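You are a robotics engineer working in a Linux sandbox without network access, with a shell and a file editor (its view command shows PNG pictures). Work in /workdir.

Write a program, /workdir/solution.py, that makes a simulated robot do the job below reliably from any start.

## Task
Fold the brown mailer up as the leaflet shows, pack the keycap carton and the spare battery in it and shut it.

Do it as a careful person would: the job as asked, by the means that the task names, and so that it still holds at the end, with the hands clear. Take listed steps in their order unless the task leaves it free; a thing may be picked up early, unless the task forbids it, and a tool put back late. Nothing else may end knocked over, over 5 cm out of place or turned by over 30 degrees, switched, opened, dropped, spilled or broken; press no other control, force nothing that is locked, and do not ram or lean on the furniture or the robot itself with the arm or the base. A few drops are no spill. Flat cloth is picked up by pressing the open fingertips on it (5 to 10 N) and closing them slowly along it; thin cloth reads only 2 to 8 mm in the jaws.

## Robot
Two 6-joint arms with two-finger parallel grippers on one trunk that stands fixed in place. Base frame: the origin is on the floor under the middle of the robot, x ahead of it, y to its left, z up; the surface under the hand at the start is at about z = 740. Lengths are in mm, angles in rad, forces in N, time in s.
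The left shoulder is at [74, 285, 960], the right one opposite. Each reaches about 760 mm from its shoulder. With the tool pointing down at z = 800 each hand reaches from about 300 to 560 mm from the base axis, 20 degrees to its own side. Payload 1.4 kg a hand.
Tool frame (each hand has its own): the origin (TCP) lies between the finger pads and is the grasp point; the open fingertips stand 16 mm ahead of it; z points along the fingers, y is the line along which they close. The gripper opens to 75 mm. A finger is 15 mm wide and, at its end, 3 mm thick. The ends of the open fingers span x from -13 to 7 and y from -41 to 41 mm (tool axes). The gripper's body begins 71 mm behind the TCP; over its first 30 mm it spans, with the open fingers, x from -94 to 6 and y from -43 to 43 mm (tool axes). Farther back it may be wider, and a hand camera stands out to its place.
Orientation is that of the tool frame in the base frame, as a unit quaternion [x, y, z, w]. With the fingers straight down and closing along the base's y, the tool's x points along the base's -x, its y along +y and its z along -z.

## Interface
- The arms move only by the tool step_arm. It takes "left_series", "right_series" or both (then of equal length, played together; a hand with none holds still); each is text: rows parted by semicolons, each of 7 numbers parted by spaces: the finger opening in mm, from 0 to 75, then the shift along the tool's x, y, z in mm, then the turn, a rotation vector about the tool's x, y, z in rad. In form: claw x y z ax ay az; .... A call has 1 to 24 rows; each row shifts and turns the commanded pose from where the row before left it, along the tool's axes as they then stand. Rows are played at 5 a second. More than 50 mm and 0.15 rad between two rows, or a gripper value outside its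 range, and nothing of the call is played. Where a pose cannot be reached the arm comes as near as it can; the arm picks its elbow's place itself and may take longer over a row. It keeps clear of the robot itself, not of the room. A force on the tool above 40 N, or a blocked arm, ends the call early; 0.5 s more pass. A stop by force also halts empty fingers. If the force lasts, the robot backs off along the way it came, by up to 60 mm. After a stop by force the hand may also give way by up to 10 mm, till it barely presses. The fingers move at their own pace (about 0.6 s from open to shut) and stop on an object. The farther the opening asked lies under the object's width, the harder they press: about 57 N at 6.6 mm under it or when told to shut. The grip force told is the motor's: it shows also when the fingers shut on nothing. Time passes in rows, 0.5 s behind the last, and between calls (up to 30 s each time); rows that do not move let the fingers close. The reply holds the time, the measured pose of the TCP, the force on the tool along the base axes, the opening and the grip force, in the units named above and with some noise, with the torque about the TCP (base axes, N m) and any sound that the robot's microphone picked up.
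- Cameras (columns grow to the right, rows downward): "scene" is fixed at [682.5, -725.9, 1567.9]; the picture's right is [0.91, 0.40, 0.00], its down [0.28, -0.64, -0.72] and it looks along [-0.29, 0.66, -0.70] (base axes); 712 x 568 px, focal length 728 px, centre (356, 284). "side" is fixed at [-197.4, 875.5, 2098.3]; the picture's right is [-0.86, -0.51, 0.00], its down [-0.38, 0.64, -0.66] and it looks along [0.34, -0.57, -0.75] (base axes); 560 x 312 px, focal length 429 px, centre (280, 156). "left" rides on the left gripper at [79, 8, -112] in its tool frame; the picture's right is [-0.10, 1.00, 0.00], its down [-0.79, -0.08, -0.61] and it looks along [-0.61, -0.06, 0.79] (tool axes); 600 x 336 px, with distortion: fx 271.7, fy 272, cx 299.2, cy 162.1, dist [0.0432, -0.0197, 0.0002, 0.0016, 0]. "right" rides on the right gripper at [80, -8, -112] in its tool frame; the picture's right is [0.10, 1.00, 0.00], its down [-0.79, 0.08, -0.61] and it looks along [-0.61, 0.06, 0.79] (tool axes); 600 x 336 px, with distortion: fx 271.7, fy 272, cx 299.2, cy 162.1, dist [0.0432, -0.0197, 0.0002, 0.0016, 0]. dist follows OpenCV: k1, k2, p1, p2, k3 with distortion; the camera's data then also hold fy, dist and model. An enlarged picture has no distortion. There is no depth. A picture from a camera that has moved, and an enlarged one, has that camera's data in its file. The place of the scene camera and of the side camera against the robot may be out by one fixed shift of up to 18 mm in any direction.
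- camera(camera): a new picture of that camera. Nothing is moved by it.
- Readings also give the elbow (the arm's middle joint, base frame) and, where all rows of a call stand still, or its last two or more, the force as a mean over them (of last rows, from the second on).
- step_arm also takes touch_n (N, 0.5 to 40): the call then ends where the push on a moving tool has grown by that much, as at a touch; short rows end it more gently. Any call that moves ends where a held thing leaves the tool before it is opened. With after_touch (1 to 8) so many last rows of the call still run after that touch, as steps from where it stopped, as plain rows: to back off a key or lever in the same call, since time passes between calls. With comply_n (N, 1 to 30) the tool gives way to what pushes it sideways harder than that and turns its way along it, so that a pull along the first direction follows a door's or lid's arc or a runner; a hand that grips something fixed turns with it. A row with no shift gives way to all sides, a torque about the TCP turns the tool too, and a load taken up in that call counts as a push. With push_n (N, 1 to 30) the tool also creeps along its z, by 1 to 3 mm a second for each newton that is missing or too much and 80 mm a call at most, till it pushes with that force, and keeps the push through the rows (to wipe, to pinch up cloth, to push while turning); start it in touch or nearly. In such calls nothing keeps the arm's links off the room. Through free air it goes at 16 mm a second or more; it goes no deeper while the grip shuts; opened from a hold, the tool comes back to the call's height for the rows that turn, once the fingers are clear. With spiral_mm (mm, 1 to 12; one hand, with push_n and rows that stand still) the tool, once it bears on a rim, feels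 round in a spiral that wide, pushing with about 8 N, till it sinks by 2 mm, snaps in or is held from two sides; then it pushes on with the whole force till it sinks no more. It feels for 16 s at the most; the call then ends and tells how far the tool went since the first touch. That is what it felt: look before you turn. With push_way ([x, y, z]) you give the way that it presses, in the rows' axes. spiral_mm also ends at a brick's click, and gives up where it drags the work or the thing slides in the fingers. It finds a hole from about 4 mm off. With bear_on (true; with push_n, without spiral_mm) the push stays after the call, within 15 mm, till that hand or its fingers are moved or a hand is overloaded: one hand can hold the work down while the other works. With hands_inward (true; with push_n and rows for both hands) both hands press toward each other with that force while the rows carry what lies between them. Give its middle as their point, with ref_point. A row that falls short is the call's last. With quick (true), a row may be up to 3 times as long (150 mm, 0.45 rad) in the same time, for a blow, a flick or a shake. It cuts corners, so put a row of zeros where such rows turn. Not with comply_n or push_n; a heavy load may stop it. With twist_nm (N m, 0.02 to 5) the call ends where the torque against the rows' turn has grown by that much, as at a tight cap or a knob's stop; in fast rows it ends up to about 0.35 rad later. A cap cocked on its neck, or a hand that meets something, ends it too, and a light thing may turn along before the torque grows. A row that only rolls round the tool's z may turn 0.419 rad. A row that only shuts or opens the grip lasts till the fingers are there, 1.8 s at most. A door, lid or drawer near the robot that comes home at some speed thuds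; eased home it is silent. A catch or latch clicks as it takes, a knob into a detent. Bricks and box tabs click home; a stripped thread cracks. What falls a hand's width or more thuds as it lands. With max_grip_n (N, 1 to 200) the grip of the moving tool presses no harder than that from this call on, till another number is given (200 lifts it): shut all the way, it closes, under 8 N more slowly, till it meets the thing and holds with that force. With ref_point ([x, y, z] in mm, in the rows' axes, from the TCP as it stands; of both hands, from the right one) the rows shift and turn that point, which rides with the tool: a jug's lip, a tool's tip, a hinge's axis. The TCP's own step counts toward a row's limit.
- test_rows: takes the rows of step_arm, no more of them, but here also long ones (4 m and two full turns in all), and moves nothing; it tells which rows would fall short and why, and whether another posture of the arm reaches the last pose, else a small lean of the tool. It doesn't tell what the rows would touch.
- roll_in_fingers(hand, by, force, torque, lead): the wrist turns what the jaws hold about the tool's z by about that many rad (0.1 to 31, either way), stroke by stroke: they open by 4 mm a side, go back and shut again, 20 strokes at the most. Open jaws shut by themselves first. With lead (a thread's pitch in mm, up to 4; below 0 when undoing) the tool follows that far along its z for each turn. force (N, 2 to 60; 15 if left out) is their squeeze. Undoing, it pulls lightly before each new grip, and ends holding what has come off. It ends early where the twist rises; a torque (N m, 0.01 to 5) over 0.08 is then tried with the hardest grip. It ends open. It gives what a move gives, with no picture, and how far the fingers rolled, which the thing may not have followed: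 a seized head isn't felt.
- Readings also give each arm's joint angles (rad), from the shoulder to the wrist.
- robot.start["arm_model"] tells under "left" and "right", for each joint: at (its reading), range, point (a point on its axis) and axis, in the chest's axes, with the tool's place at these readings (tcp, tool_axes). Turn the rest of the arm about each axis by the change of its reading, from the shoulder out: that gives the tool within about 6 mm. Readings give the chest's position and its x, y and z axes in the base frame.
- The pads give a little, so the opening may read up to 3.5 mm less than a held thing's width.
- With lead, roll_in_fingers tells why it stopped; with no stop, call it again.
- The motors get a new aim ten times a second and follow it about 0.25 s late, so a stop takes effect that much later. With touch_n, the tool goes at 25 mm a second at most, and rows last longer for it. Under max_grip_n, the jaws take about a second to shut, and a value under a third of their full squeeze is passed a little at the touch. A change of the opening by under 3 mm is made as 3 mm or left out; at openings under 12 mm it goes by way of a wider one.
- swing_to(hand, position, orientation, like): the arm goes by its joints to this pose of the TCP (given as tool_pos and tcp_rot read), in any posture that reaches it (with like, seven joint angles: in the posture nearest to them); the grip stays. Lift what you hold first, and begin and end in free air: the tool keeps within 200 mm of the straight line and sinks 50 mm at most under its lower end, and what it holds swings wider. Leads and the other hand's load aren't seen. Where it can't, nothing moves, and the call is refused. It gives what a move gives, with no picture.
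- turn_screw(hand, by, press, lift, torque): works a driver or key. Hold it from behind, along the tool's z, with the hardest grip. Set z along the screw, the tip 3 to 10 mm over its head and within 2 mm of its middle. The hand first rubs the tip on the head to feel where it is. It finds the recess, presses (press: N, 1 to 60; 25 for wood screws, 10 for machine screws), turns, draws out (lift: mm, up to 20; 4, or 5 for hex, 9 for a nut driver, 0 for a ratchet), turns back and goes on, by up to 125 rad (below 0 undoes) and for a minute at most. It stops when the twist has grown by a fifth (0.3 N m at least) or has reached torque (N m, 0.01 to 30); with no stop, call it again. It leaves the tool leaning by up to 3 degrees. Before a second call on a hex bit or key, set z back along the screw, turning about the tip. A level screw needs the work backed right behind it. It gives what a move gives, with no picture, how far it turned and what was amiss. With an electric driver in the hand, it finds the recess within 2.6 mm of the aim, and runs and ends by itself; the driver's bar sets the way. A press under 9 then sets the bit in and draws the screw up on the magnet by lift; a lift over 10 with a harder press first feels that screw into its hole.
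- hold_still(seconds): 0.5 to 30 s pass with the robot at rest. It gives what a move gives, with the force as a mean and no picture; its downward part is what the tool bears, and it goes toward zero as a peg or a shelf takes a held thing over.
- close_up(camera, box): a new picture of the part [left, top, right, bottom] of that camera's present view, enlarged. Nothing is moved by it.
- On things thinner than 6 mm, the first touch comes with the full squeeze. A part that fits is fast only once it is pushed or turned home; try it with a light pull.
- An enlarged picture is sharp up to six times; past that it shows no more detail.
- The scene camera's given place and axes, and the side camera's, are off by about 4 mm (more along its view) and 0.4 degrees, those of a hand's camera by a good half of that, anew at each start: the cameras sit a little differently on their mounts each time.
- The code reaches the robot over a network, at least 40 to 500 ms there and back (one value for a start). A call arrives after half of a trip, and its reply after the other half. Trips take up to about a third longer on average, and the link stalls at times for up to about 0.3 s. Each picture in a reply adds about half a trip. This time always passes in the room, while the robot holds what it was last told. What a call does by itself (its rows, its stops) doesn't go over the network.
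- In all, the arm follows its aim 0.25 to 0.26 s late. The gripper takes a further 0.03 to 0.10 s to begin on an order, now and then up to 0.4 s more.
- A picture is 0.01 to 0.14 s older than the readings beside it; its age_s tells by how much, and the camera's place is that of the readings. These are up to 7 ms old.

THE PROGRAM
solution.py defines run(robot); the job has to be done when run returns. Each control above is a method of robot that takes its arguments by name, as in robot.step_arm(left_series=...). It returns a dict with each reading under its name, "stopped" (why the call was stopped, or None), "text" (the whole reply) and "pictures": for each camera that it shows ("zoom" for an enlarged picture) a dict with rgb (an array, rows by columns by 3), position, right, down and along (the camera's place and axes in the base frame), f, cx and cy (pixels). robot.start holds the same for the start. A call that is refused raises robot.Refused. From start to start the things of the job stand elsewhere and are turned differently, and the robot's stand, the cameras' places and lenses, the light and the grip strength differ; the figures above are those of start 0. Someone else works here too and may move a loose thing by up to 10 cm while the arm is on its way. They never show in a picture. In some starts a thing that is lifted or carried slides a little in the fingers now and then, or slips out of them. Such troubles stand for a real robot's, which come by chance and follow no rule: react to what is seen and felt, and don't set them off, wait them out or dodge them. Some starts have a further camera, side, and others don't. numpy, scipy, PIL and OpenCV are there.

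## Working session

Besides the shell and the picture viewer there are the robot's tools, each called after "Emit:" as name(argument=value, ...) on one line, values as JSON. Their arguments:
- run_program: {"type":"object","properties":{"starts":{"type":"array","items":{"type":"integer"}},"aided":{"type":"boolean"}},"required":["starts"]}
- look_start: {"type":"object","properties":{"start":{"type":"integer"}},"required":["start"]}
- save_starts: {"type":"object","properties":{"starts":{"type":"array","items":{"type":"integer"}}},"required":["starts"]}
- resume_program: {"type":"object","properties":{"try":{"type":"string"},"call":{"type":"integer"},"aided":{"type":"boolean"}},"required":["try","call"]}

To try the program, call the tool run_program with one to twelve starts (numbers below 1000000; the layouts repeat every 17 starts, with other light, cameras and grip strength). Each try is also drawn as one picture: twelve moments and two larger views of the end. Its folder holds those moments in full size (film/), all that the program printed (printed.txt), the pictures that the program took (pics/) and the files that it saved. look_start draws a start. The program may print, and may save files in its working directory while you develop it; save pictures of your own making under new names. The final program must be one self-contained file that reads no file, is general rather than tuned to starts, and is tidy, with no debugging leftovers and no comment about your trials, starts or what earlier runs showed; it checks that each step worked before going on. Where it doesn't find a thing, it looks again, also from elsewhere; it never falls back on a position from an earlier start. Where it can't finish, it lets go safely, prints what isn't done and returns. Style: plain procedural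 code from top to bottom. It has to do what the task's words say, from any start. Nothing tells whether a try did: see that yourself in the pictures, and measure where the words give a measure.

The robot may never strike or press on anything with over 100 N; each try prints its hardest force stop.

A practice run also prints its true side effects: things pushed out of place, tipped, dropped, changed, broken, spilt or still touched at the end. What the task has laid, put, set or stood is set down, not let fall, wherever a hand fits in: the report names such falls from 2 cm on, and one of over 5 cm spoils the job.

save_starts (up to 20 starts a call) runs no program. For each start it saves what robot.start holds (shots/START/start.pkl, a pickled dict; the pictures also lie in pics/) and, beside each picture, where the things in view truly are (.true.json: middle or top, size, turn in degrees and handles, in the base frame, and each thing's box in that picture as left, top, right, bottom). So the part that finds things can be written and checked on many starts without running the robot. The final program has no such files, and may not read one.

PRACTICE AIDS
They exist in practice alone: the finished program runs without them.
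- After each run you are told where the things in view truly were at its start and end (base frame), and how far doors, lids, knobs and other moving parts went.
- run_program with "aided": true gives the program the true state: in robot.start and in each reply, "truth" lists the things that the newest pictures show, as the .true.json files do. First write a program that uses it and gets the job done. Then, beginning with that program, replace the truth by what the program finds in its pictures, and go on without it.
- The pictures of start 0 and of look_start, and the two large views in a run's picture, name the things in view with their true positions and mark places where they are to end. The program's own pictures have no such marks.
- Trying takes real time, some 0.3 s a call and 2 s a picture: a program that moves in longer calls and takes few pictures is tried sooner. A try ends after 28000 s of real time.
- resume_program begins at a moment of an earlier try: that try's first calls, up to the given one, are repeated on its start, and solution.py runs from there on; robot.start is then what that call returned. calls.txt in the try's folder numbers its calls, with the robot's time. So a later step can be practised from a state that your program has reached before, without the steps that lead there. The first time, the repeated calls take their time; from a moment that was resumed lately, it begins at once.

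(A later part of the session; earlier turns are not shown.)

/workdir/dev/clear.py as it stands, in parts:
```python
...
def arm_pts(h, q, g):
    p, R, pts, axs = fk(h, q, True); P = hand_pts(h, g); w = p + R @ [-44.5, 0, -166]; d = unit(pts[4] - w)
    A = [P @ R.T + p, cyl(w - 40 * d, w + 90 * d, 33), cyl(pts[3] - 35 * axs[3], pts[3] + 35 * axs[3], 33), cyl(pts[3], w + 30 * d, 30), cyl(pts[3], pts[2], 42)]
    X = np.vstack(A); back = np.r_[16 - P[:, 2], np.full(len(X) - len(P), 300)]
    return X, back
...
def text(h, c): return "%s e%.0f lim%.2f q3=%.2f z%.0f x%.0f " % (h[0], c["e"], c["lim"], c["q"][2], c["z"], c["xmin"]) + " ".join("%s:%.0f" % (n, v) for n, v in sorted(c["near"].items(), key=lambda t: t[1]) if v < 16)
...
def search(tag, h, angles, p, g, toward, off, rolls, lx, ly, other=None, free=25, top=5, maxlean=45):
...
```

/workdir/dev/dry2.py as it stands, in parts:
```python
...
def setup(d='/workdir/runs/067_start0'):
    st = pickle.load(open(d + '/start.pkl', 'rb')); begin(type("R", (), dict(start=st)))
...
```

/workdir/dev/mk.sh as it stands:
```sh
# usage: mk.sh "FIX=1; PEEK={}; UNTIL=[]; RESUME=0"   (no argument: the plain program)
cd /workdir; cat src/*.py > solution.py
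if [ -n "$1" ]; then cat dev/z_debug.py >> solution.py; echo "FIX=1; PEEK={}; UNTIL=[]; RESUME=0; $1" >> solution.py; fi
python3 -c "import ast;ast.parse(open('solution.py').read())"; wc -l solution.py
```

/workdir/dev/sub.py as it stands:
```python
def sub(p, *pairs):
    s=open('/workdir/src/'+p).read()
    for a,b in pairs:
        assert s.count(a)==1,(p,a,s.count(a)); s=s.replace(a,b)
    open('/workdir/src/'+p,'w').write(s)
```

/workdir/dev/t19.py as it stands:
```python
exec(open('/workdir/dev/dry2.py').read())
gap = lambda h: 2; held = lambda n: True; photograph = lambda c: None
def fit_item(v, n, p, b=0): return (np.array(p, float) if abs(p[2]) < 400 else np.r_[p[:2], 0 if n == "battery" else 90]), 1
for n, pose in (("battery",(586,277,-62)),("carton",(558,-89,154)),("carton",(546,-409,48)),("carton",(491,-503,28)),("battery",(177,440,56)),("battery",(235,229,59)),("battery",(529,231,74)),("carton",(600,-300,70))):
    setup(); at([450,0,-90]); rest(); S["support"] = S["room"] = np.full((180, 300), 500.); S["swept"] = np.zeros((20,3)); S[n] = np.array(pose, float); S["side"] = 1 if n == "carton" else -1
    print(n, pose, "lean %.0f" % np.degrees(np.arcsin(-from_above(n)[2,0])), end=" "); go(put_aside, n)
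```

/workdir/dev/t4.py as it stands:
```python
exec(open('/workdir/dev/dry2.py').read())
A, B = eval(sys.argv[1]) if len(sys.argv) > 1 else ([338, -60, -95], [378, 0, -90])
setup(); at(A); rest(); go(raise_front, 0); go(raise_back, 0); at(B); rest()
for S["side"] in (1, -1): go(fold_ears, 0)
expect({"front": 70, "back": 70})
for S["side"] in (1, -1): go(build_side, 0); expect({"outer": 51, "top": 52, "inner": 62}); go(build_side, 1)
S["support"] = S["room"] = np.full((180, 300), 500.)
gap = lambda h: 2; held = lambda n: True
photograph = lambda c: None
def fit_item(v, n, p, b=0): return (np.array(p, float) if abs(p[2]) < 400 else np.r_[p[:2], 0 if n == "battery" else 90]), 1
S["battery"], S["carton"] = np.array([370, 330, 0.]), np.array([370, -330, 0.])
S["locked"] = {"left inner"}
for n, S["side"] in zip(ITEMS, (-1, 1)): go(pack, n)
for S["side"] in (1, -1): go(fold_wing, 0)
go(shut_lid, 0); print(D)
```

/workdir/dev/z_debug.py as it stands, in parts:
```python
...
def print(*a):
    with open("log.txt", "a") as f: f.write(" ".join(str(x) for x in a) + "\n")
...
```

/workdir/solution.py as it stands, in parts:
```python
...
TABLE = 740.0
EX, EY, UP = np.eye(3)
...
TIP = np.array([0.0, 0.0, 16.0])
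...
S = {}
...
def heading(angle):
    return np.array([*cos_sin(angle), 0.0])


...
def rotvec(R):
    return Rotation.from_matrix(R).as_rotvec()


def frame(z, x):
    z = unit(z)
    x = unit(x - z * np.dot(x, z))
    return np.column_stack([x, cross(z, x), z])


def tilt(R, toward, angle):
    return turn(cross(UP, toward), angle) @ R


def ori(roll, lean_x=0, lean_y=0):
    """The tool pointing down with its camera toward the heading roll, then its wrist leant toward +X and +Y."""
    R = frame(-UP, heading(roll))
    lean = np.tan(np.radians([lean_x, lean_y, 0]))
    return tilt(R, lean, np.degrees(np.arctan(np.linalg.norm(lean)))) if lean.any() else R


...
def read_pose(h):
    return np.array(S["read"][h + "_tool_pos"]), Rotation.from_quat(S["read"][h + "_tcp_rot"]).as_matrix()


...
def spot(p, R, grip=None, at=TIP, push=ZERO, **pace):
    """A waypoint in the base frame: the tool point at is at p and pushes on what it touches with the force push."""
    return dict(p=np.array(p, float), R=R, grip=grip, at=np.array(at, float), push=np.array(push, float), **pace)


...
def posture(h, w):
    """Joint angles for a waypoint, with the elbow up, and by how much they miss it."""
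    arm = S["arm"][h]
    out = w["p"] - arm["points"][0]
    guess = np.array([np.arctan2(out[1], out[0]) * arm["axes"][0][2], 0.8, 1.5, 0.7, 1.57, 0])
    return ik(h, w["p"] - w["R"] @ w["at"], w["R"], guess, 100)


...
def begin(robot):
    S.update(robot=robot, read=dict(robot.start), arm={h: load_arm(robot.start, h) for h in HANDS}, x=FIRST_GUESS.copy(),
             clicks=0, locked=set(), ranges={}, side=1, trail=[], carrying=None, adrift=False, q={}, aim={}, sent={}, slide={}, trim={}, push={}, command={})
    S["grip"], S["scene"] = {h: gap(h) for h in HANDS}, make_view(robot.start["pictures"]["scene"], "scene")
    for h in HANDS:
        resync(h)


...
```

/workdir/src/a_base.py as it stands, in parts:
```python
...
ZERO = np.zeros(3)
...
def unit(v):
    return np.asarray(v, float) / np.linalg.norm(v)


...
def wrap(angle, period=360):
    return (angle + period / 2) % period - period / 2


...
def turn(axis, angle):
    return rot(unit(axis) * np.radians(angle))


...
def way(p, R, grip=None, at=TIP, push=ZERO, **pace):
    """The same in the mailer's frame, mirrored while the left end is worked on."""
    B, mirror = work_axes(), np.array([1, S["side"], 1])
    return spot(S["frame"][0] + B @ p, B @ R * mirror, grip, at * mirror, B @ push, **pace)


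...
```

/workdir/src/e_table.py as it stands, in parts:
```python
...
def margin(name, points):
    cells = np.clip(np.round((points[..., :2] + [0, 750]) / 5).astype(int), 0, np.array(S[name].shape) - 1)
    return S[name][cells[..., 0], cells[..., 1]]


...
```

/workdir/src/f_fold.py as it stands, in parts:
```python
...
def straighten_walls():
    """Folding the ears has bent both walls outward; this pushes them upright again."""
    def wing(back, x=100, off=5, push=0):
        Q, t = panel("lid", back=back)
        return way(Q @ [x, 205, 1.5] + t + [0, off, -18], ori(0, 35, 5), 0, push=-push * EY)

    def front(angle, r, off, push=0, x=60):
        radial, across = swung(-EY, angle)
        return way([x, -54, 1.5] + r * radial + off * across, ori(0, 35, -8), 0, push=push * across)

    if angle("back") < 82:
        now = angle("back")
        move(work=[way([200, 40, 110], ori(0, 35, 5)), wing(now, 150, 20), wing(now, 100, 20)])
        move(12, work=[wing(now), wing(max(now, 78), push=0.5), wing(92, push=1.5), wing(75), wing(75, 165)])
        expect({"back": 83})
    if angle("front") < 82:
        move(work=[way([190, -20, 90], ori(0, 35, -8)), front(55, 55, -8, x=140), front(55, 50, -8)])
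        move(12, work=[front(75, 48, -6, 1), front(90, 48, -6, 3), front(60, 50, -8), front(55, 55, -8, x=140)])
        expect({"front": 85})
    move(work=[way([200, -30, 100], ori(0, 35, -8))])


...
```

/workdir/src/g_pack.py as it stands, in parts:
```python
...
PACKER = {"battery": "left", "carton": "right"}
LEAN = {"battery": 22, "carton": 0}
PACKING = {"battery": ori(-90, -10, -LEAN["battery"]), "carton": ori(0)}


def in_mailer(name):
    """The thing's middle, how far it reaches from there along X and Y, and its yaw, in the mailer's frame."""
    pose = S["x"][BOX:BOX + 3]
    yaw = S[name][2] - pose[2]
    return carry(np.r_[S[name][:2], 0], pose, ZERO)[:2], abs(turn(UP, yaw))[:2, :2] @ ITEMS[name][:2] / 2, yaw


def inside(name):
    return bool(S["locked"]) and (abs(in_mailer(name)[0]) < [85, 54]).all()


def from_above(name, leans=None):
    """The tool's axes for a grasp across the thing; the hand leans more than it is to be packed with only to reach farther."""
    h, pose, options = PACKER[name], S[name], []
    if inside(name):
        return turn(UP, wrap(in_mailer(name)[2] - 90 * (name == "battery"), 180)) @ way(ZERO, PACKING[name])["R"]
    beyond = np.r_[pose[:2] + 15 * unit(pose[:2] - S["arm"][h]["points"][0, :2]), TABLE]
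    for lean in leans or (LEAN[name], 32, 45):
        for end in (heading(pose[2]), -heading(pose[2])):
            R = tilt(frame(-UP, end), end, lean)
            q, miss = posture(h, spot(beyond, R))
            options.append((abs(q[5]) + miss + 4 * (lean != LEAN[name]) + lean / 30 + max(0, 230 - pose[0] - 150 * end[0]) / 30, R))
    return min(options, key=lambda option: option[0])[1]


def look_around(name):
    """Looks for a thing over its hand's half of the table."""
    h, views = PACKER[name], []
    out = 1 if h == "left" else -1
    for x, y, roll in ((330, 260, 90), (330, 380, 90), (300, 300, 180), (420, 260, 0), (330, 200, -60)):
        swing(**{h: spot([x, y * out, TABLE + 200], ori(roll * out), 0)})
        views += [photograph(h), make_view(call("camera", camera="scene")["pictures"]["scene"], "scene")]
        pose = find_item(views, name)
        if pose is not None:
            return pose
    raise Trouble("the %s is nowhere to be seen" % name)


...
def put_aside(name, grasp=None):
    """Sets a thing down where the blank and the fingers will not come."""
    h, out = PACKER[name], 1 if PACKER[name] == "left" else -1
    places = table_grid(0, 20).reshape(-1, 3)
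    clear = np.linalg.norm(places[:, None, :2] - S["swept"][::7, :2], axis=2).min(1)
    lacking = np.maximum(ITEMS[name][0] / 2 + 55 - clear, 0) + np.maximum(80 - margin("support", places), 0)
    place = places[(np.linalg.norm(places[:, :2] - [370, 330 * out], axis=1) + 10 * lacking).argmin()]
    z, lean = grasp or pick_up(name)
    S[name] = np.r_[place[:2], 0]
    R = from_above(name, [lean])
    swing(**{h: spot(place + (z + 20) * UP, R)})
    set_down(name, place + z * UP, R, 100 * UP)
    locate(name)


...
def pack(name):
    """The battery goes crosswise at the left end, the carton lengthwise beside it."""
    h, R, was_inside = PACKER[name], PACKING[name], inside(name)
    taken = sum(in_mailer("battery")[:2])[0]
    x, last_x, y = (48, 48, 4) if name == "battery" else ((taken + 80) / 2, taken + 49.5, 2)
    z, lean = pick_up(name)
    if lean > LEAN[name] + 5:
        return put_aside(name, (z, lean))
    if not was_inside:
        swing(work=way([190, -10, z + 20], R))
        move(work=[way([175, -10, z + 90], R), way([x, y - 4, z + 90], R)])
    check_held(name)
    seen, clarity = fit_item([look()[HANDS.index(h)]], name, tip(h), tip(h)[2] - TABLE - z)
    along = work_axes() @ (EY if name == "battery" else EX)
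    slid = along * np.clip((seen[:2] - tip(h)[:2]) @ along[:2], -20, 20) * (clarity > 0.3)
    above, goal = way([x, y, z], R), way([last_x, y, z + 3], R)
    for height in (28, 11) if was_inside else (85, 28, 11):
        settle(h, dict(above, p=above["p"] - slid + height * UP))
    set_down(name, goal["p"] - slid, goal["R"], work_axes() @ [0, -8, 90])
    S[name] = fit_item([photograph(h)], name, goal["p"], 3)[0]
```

```bash
cd /workdir; bash dev/mk.sh >/dev/null; sed -n '1307p;1329p' solution.py; cat > dev/t20.py <<'E'
exec(open('/workdir/dev/dry2.py').read())
setup(); print(S["arm"]["left"]["limits"].T, S["arm"]["left"]["points"])
for pose in ((235,229,59),(177,440,56),(260,241,21),(291,126,-30)):
  for lean in (0,22,32):
    for end in (heading(pose[2]), -heading(pose[2])):
        R = tilt(frame(-UP, end), end, lean); o = []
        for p in (np.r_[pose[:2], TABLE], np.r_[pose[:2], TABLE + 75], np.r_[pose[:2], TABLE] + R @ [15, 0, -90]):
            q, miss = posture("left", spot(p, R)); X = arm_pts("left", q, 74)[0]; low = X[X[:, 2] < 915]; i = low[:, 0].argmin() if len(low) else 0
            o.append("miss %.0f q %s x%.0f y%.0f" % (miss, q.round(1), *low[i, :2]))
        print(pose, lean, end[:2], o[0], "|", o[1][:8], o[2][:8], o[2][-10:])
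E
python3 dev/t20.py | cut -c1-150; grep -n -i "trunk\|body" dev/clear.py dev/notes* 2>/dev/null | head
```

```text
        swing(work=spot([*believed[:2], TABLE] + R @ [15, 0, -90], R, 75), hold=way([-210, -20, 145], ori(195, -20, -5)))
    h, R = PACKER[name], locate(name)
[[-2.6 -1.5  0.2 -1.5  0.  -2.1]
 [ 3.   2.1  3.1  1.5  3.1  2.1]] [[  60.1  300.   919.2]
 [  73.6  285.3  960.1]
 [ 144.2  208.7 1202.7]
 [ 315.    23.4 1193.6]
 [ 342.2   -6.1 1119.9]
 [ 315.8   22.9 1084.3]]
(235, 229, 59) 0 [0.5 0.9] miss 0 q [ 0.6  0.2  2.7  0.2  1.6 -1.5] x134 y180 | miss 0 q miss 0 q  x142 y193
(235, 229, 59) 0 [-0.5 -0.9] miss 0 q [0.2 0.2 2.7 0.3 1.6 1.2] x162 y149 | miss 0 q miss 0 q  x172 y242
(235, 229, 59) 22 [0.5 0.9] miss 0 q [ 0.2  0.2  2.6  0.4  1.2 -1.9] x154 y212 | miss 0 q miss 11   x182 y256
(235, 229, 59) 22 [-0.5 -0.9] miss 0 q [0.5 0.2 2.7 0.3 1.9 1.6] x139 y110 | miss 0 q miss 0 q ] x114 y69
(235, 229, 59) 32 [0.5 0.9] miss 4 q [ 0.1  0.3  2.6  0.5  1.1 -2.1] x164 y228 | miss 4 q miss 53   x202 y270
(235, 229, 59) 32 [-0.5 -0.9] miss 0 q [0.7 0.3 2.7 0.3 2.1 1.8] x132 y98 | miss 0 q miss 5 q 1] x98 y48
(177, 440, 56) 0 [0.6 0.8] miss 176 q [-0.8  0.   2.9  0.2  1.6 -2.1] x80 y420 | miss 176 miss 179 ] x88 y431
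(177, 440, 56) 0 [-0.6 -0.8] miss 0 q [-0.9  0.3  2.5  0.3  1.6  0.1] x100 y364 | miss 0 q miss 0 q  x114 y456
(177, 440, 56) 22 [0.6 0.8] miss 192 q [-0.8  0.3  2.6  0.7  1.5 -2.1] x97 y438 | miss 191 miss 196  x123 y475
(177, 440, 56) 22 [-0.6 -0.8] miss 0 q [-0.9  0.   2.9 -0.2  1.6  0.1] x75 y326 | miss 0 q miss 0 q ] x48 y286
(177, 440, 56) 32 [0.6 0.8] miss 197 q [-0.8  0.4  2.4  0.9  1.5 -2.1] x104 y424 | miss 197 miss 201  x137 y473
(177, 440, 56) 32 [-0.6 -0.8] miss 36 q [-0.8 -0.   3.1 -0.5  1.7  0.1] x86 y335 | miss 0 q miss 0 q ] x33 y264
(260, 241, 21) 0 [0.9 0.4] miss 55 q [ 0.4  0.2  2.8  0.2  1.6 -2.1] x141 y244 | miss 55  miss 67   x154 y244
(260, 241, 21) 0 [-0.9 -0.4] miss 0 q [0.2 0.4 2.5 0.3 1.6 0.5] x153 y222 | miss 0 q miss 0 q  x218 y290
(260, 241, 21) 22 [0.9 0.4] miss 106 q [ 0.2  0.4  2.4  0.7  1.4 -2.1] x173 y237 | miss 106 miss 124  x227 y262
(260, 241, 21) 22 [-0.9 -0.4] miss 0 q [ 0.4  0.1  2.8 -0.1  1.8  0.7] x111 y206 | miss 0 q miss 0 q ] x66 y189
(260, 241, 21) 32 [0.9 0.4] miss 126 q [ 0.2  0.5  2.3  0.9  1.3 -2.1] x192 y235 | miss 126 miss 143  x253 y265
(260, 241, 21) 32 [-0.9 -0.4] miss 0 q [ 0.5  0.1  2.9 -0.3  2.   0.8] x98 y201 | miss 0 q miss 0 q ] x42 y180
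(291, 126, -30) 0 [ 0.9 -0.5] miss 182 q [ 0.7  0.3  2.5  0.3  1.6 -2.1] x167 y186 | miss 182 miss 185  x179 y177
(291, 126, -30) 0 [-0.9  0.5] miss 0 q [0.6 0.6 2.1 0.5 1.6 0.1] x196 y175 | miss 0 q miss 0 q ] x242 y84
(291, 126, -30) 22 [ 0.9 -0.5] miss 193 q [ 0.7  0.6  2.1  0.9  1.5 -2.1] x199 y161 | miss 193 miss 197  x262 y129
(291, 126, -30) 22 [-0.9  0.5] miss 0 q [ 0.7  0.3  2.5 -0.1  1.6  0.1] x157 y198 | miss 0 q miss 0 q  x116 y221
(291, 126, -30) 32 [ 0.9 -0.5] miss 198 q [ 0.7  0.7  1.9  1.1  1.5 -2.1] x218 y149 | miss 198 miss 201  x287 y135
(291, 126, -30) 32 [-0.9  0.5] miss 0 q [ 0.7  0.3  2.7 -0.4  1.6  0.1] x145 y204 | miss 0 q miss 0 q ] x93 y235
```

```bash
cd /workdir; cat src/*.py > solution.py; cat >> solution.py <<'E'
def run(robot):
    begin(robot); out = open("log.txt", "w"); h = "left"
    for lean, z in ((0, 745), (22, 745), (22, 830)):
        for y in (60, 130, 180, 230, 280, 330, 380, 440):
            R = tilt(ori(180), -EX, lean); p0, R0 = read_pose(h); text = []; xs = list(range(400, 99, -15))
            for x in xs:
                p = np.array([x, y, z]) - R @ TIP
                text.append("%.1f %.3f %.3f %.3f %.5f %.5f %.5f" % (75, *R0.T @ (p - p0), *rotvec(R0.T @ R))); p0, R0 = p, R
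            t = robot.test_rows(left_series=";".join(text))["text"]
            import re
            m = re.search(r"row[s]? (\d+)", t)
            print(lean, z, y, "first short x", xs[int(m.group(1)) - 1] if m else None, t[:170].replace("\n", " "), file=out)
E
```

```text
(no output)
```

Emit:
run_program(starts=[11], aided=true)

```text
start 11: the program ran to its end; ended at 2 s after 24 calls; force stops 0; side effects: none; picture: runs/084_start11/film.png
truly, at the start (base frame, mm): brown mailer middle [321.0, -63.0, 741.0], turned -106.0 degrees; keycap carton middle [354.0, -374.0, 748.0], turned 54.0 degrees; brown mailer inside top [325.0, -64.0, 743.0], turned -106.0 degrees; spare battery middle [235.0, 229.0, 749.0], turned -121.0 degrees; brown mailer left front ear middle [270.0, 64.0, 741.0], turned to -0.0 degrees (shut 90.0, open 0.0); brown mailer front wall middle [240.0, -40.0, 741.0], turned to 0.0 degrees (shut 90.0, open 0.0); brown mailer left outer wall middle [353.0, 52.0, 741.0], turned to -0.0 degrees (shut 90.0, open 0.0); brown mailer left wall top middle [362.0, 84.0, 741.0], turned to 0.0 degrees (shut 90.0, open 0.0); brown mailer right wall top middle [280.0, -210.0, 741.0], turned to 0.0 degrees (shut 90.0, open 0.0); brown mailer right inner wall middle [271.0, -242.0, 741.0], turned to 0.0 degrees (shut 90.0, open 0.0); brown mailer right outer wall middle [289.0, -177.0, 741.0], turned to -0.0 degrees (shut 90.0, open 0.0); brown mailer right back ear middle [372.0, -190.0, 741.0], turned to 0.0 degrees (shut 90.0, open 0.0); brown mailer left inner wall middle [371.0, 117.0, 741.0], turned to 0.0 degrees (shut 90.0, open 0.0); brown mailer left back ear middle [431.0, 20.0, 741.0], turned to 0.0 degrees (shut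 90.0, open 0.0); brown mailer right lid wing middle [456.0, -204.0, 741.0], turned to 0.0 degrees (shut 90.0, open 0.0); brown mailer back wall middle [403.0, -86.0, 741.0], turned to -0.0 degrees (shut 90.0, open 0.0)
truly, at the end (base frame, mm): brown mailer middle [321.0, -63.0, 741.0], turned -106.0 degrees; keycap carton middle [354.0, -374.0, 748.0], turned 54.0 degrees; brown mailer inside top [325.0, -64.0, 743.0], turned -106.0 degrees; spare battery middle [235.0, 229.0, 749.0], turned -121.0 degrees; brown mailer left front ear middle [270.0, 64.0, 741.0], turned to -0.0 degrees (shut 90.0, open 0.0); brown mailer front wall middle [240.0, -40.0, 741.0], turned to 0.0 degrees (shut 90.0, open 0.0); brown mailer left outer wall middle [353.0, 52.0, 741.0], turned to -0.0 degrees (shut 90.0, open 0.0); brown mailer left wall top middle [362.0, 84.0, 741.0], turned to 0.0 degrees (shut 90.0, open 0.0); brown mailer right wall top middle [280.0, -210.0, 741.0], turned to 0.0 degrees (shut 90.0, open 0.0); brown mailer right inner wall middle [271.0, -242.0, 741.0], turned to 0.0 degrees (shut 90.0, open 0.0); brown mailer right outer wall middle [289.0, -177.0, 741.0], turned to -0.0 degrees (shut 90.0, open 0.0); brown mailer right back ear middle [372.0, -190.0, 741.0], turned to 0.0 degrees (shut 90.0, open 0.0); brown mailer left inner wall middle [371.0, 117.0, 741.0], turned to 0.0 degrees (shut 90.0, open 0.0); brown mailer left back ear middle [431.0, 20.0, 741.0], turned to 0.0 degrees (shut 90.0, open 0.0); brown mailer right lid wing middle [456.0, -204.0, 741.0], turned to 0.0 degrees (shut 90.0, open 0.0); brown mailer back wall middle [403.0, -86.0, 741.0], turned to -0.0 degrees (shut 90.0, open 0.0)
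truly, parts that move: brown mailer left front ear turns from 90 (shut) to 0 (open) degrees: -0 at the start, -0 to -0 on the way, -0 at the end; brown mailer front wall turns from 90 (shut) to 0 (open) degrees: 0 at the start, 0 to 0 on the way, 0 at the end; brown mailer left outer wall turns from 90 (shut) to 0 (open) degrees: -0 at the start, -0 to -0 on the way, -0 at the end; brown mailer left wall top turns from 90 (shut) to 0 (open) degrees: 0 at the start, 0 to 0 on the way, 0 at the end; brown mailer right wall top turns from 90 (shut) to 0 (open) degrees: 0 at the start, 0 to 0 on the way, 0 at the end; brown mailer right inner wall turns from 90 (shut) to 0 (open) degrees: 0 at the start, 0 to 0 on the way, 0 at the end; brown mailer right outer wall turns from 90 (shut) to 0 (open) degrees: -0 at the start, -0 to -0 on the way, -0 at the end; brown mailer right back ear turns from 90 (shut) to 0 (open) degrees: 0 at the start, 0 to 0 on the way, 0 at the end
```

```bash
cd /workdir; cut -c1-150 runs/084_start11/log.txt
```

```text
0 745 60 first short x 160 left hand would fall short: row 17, 18, 19, 20, 21 (row 17: the arm would meet the robot's body; short by 11.0 mm and 0.0 r
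0 745 130 first short x 160 left hand would fall short: row 17, 18, 19, 20, 21 (row 17: the arm would meet the robot's body; short by 11.0 mm and 0.0 
0 745 180 first short x 160 left hand would fall short: row 17, 18, 19, 20, 21 (row 17: the arm would meet the robot's body; short by 18.0 mm and 0.0 
0 745 230 first short x 190 left hand would fall short: row 15, 16, 17, 18, 19, 20, 21 (row 15: the arm would meet the robot's body; short by 9.0 mm a
0 745 280 first short x 190 left hand would fall short: row 15, 16, 17, 18, 19, 20, 21 (row 15: the arm would meet the robot's body; short by 15.0 mm 
0 745 330 first short x 190 left hand would fall short: row 15, 16, 17, 18, 19, 20, 21 (row 15: the arm would meet the robot's body; short by 15.0 mm 
0 745 380 first short x 175 left hand would fall short: row 16, 17, 18, 19, 20, 21 (row 16: the arm would meet the robot's body; short by 16.0 mm and 
0 745 440 first short x 160 left hand would fall short: row 17, 18, 19, 20, 21 (row 17: the arm would meet the robot's body; short by 11.0 mm and 0.0 
22 745 60 first short x 295 left hand would fall short: row 8, 9, 10, 11, 12, 13, 14, 15, 16, 17, 18, 19, 20, 21 (row 8: the arm would meet the robot'
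22 745 130 first short x 295 left hand would fall short: row 8, 9, 10, 11, 12, 13, 14, 15, 16, 17, 18, 19, 20, 21 (row 8: the arm would meet the robot
22 745 180 first short x 295 left hand would fall short: row 8, 9, 10, 11, 12, 13, 14, 15, 16, 17, 18, 19, 20, 21 (row 8: the arm would meet the robot
22 745 230 first short x 295 left hand would fall short: row 8, 9, 10, 11, 12, 13, 14, 15, 16, 17, 18, 19, 20, 21 (row 8: the arm would meet the robot
22 745 280 first short x 295 left hand would fall short: row 8, 9, 10, 11, 12, 13, 14, 15, 16, 17, 18, 19, 20, 21 (row 8: the arm would meet the robot
22 745 330 first short x 295 left hand would fall short: row 8, 9, 10, 11, 12, 13, 14, 15, 16, 17, 18, 19, 20, 21 (row 8: the arm would meet the robot
22 745 380 first short x 295 left hand would fall short: row 8, 9, 10, 11, 12, 13, 14, 15, 16, 17, 18, 19, 20, 21 (row 8: the arm would meet the robot
22 745 440 first short x 190 left hand would fall short: row 15, 16, 17, 18, 19, 20, 21 (row 15: the arm would meet the robot's body; short by 17.0 mm
22 830 60 first short x 175 left hand would fall short: row 16, 17, 18, 19, 20, 21 (row 16: the arm would meet the robot's body; short by 8.0 mm and 0
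22 830 130 first short x 175 left hand would fall short: row 16, 17, 18, 19, 20, 21 (row 16: the arm would meet the robot's body; short by 8.0 mm and 
22 830 180 first short x 175 left hand would fall short: row 16, 17, 18, 19, 20, 21 (row 16: the arm would meet the robot's body; short by 8.0 mm and 
22 830 230 first short x 220 left hand would fall short: row 13, 14, 15, 16, 17, 18, 19, 20, 21 (row 13: the arm would meet the robot's body; short by
22 830 280 first short x 250 left hand would fall short: row 11, 12, 13, 14, 15, 16, 17, 18, 19, 20, 21 (row 11: the arm would meet the robot's body; 
22 830 330 first short x 250 left hand would fall short: row 11, 12, 13, 14, 15, 16, 17, 18, 19, 20, 21 (row 11: the arm would meet the robot's body; 
22 830 380 first short x 175 left hand would fall short: row 16, 17, 18, 19, 20, 21 (row 16: the arm would meet the robot's body; short by 7.0 mm and 
22 830 440 first short x 175 left hand would fall short: row 16, 17, 18, 19, 20, 21 (row 16: the arm would meet the robot's body; short by 8.0 mm and 
```

```bash
cd /workdir; python3 - <<'E'
exec(open('dev/sub.py').read())
s=open('src/g_pack.py').read()
a=s.index("def from_above"); b=s.index("def look_around")
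s=s[:a]+'''def awkward(h, p, R):
    """How far the arm falls short of this pose, or the hand's camera and body would reach into the robot's trunk."""
    base = S["arm"][h]["points"][0]
    q, miss = posture(h, spot(p + 15 * unit((p - base) * [1, 1, 0]), R))
    for x, y, z in (p + R @ [80, 0, -128], p + R @ [-80, 0, -100]):
        miss += max(0, 190 - x) * (z < 862 and abs(y) < 430) + max(0, 90 - np.hypot(x - base[0], y - base[1]))
    return miss + abs(q[5]) + 30 * max(0, abs(q[5]) - 1.9)


def from_above(name, leans=None):
    """The tool's axes for a grasp across the thing, if possible with the lean that it is to be packed with."""
    h, place, options = PACKER[name], np.r_[S[name][:2], TABLE + 3], []
    if inside(name):
        return turn(UP, wrap(in_mailer(name)[2] - 90 * (name == "battery"), 180)) @ way(ZERO, PACKING[name])["R"]
    for lean in leans or (-20, 0, 22, 32, 45):
        for end in (heading(S[name][2]), -heading(S[name][2])):
            R = tilt(frame(-UP, end), end, lean)
            options.append((max(awkward(h, p, R) for p in (place, place + R @ LOOKING)) + 4 * (lean != LEAN[name]) + abs(lean) / 30, R))
    return min(options, key=lambda option: option[0])[1]


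'''+s[b:]
open('src/g_pack.py','w').write(s)
sub('g_pack.py',
 ('''"carton": ori(0)}
''','''"carton": ori(0)}
LOOKING = np.array([15, 0, -90])
'''),
 ("R @ [15, 0, -90]","R @ LOOKING"),
 ("if lean > LEAN[name] + 5:","if abs(lean - LEAN[name]) > 5:"),
 ('''np.maximum(80 - margin("support", places), 0)''','''np.maximum(80 - margin("support", places), 0) + np.maximum(340 - places[:, 0], 0)'''))
sub('f_fold.py',("+ t + [0, off, -18], ori(0, 35, 5), 0","+ t + [0, off, -18], ori(0, 35, -8), 0"),("way([200, 40, 110], ori(0, 35, 5))","way([200, 40, 110], ori(0, 35, -8))"))
E
sed -i 's/("battery",(235,229,59)),/("battery",(235,229,59)),("battery",(260,241,21)),("battery",(291,126,-30)),("battery",(287,200,63)),("battery",(322,237,-27)),("carton",(299,-404,76)),/' dev/t19.py; python3 dev/t19.py | cut -c1-130; python3 dev/t18.py '[(0,0,4),(12,0,0),(25,0,0),(0,40,0)]' 2>&1 | cut -c1-120; python3 dev/t4.py 2>&1 | grep straighten
```

```text
battery (586, 277, -62) lean 22 put_aside -1
  locate:1315 rows 2 x160
carton (558, -89, 154) lean 22 put_aside 1
carton (546, -409, 48) lean 22 put_aside 1
carton (491, -503, 28) lean -0 put_aside 1
battery (177, 440, 56) lean -20 put_aside -1
  locate:1315 rows 19 x145
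  pick_up:1340 rows 1 x141
  settle:318 rows 5 x141
  pick_up:1342 rows 4 x133
  pick_up:1345 rows 7 x133
  pick_up:1348 rows 3 x133
  put_aside:1405 rows 8 x155
  locate:1315 rows 6 x160
battery (235, 229, 59) lean -0 put_aside -1
  locate:1315 rows 19 x171
  settle:318 rows 5 x162
  pick_up:1342 rows 4 x162
  pick_up:1345 rows 7 x162
  pick_up:1348 rows 3 x162
  put_aside:1405 rows 9 x167
  locate:1315 rows 4 x160
battery (260, 241, 21) lean -0 put_aside -1
  settle:318 rows 5 x153
  pick_up:1342 rows 4 x153
  pick_up:1345 rows 7 x153
  pick_up:1348 rows 3 x153
  put_aside:1405 rows 4 x179
  locate:1315 rows 4 x160
battery (291, 126, -30) lean -0 put_aside -1
  locate:1315 rows 4 x160
battery (287, 200, 63) lean 22 put_aside -1
  locate:1315 rows 21 x178
  locate:1315 rows 2 x160
battery (322, 237, -27) lean 22 put_aside -1
  locate:1315 rows 7 x142
  pick_up:1340 rows 2 x163
  locate:1315 rows 2 x160
carton (299, -404, 76) lean -0 put_aside 1
battery (529, 231, 74) lean 22 put_aside -1
  locate:1315 rows 2 x160
carton (600, -300, 70) lean -20 put_aside 1
(0, 0, 4)
(12, 0, 0)
(25, 0, 0)
(0, 40, 0)
  straighten_walls:1169 rows 17 r:rightwing 4@2
  straighten_walls:1173 rows 14 r:front 1@2
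```

```bash
cd /workdir; bash dev/mk.sh 'FIX=0'
```

```text
1808 solution.py
```

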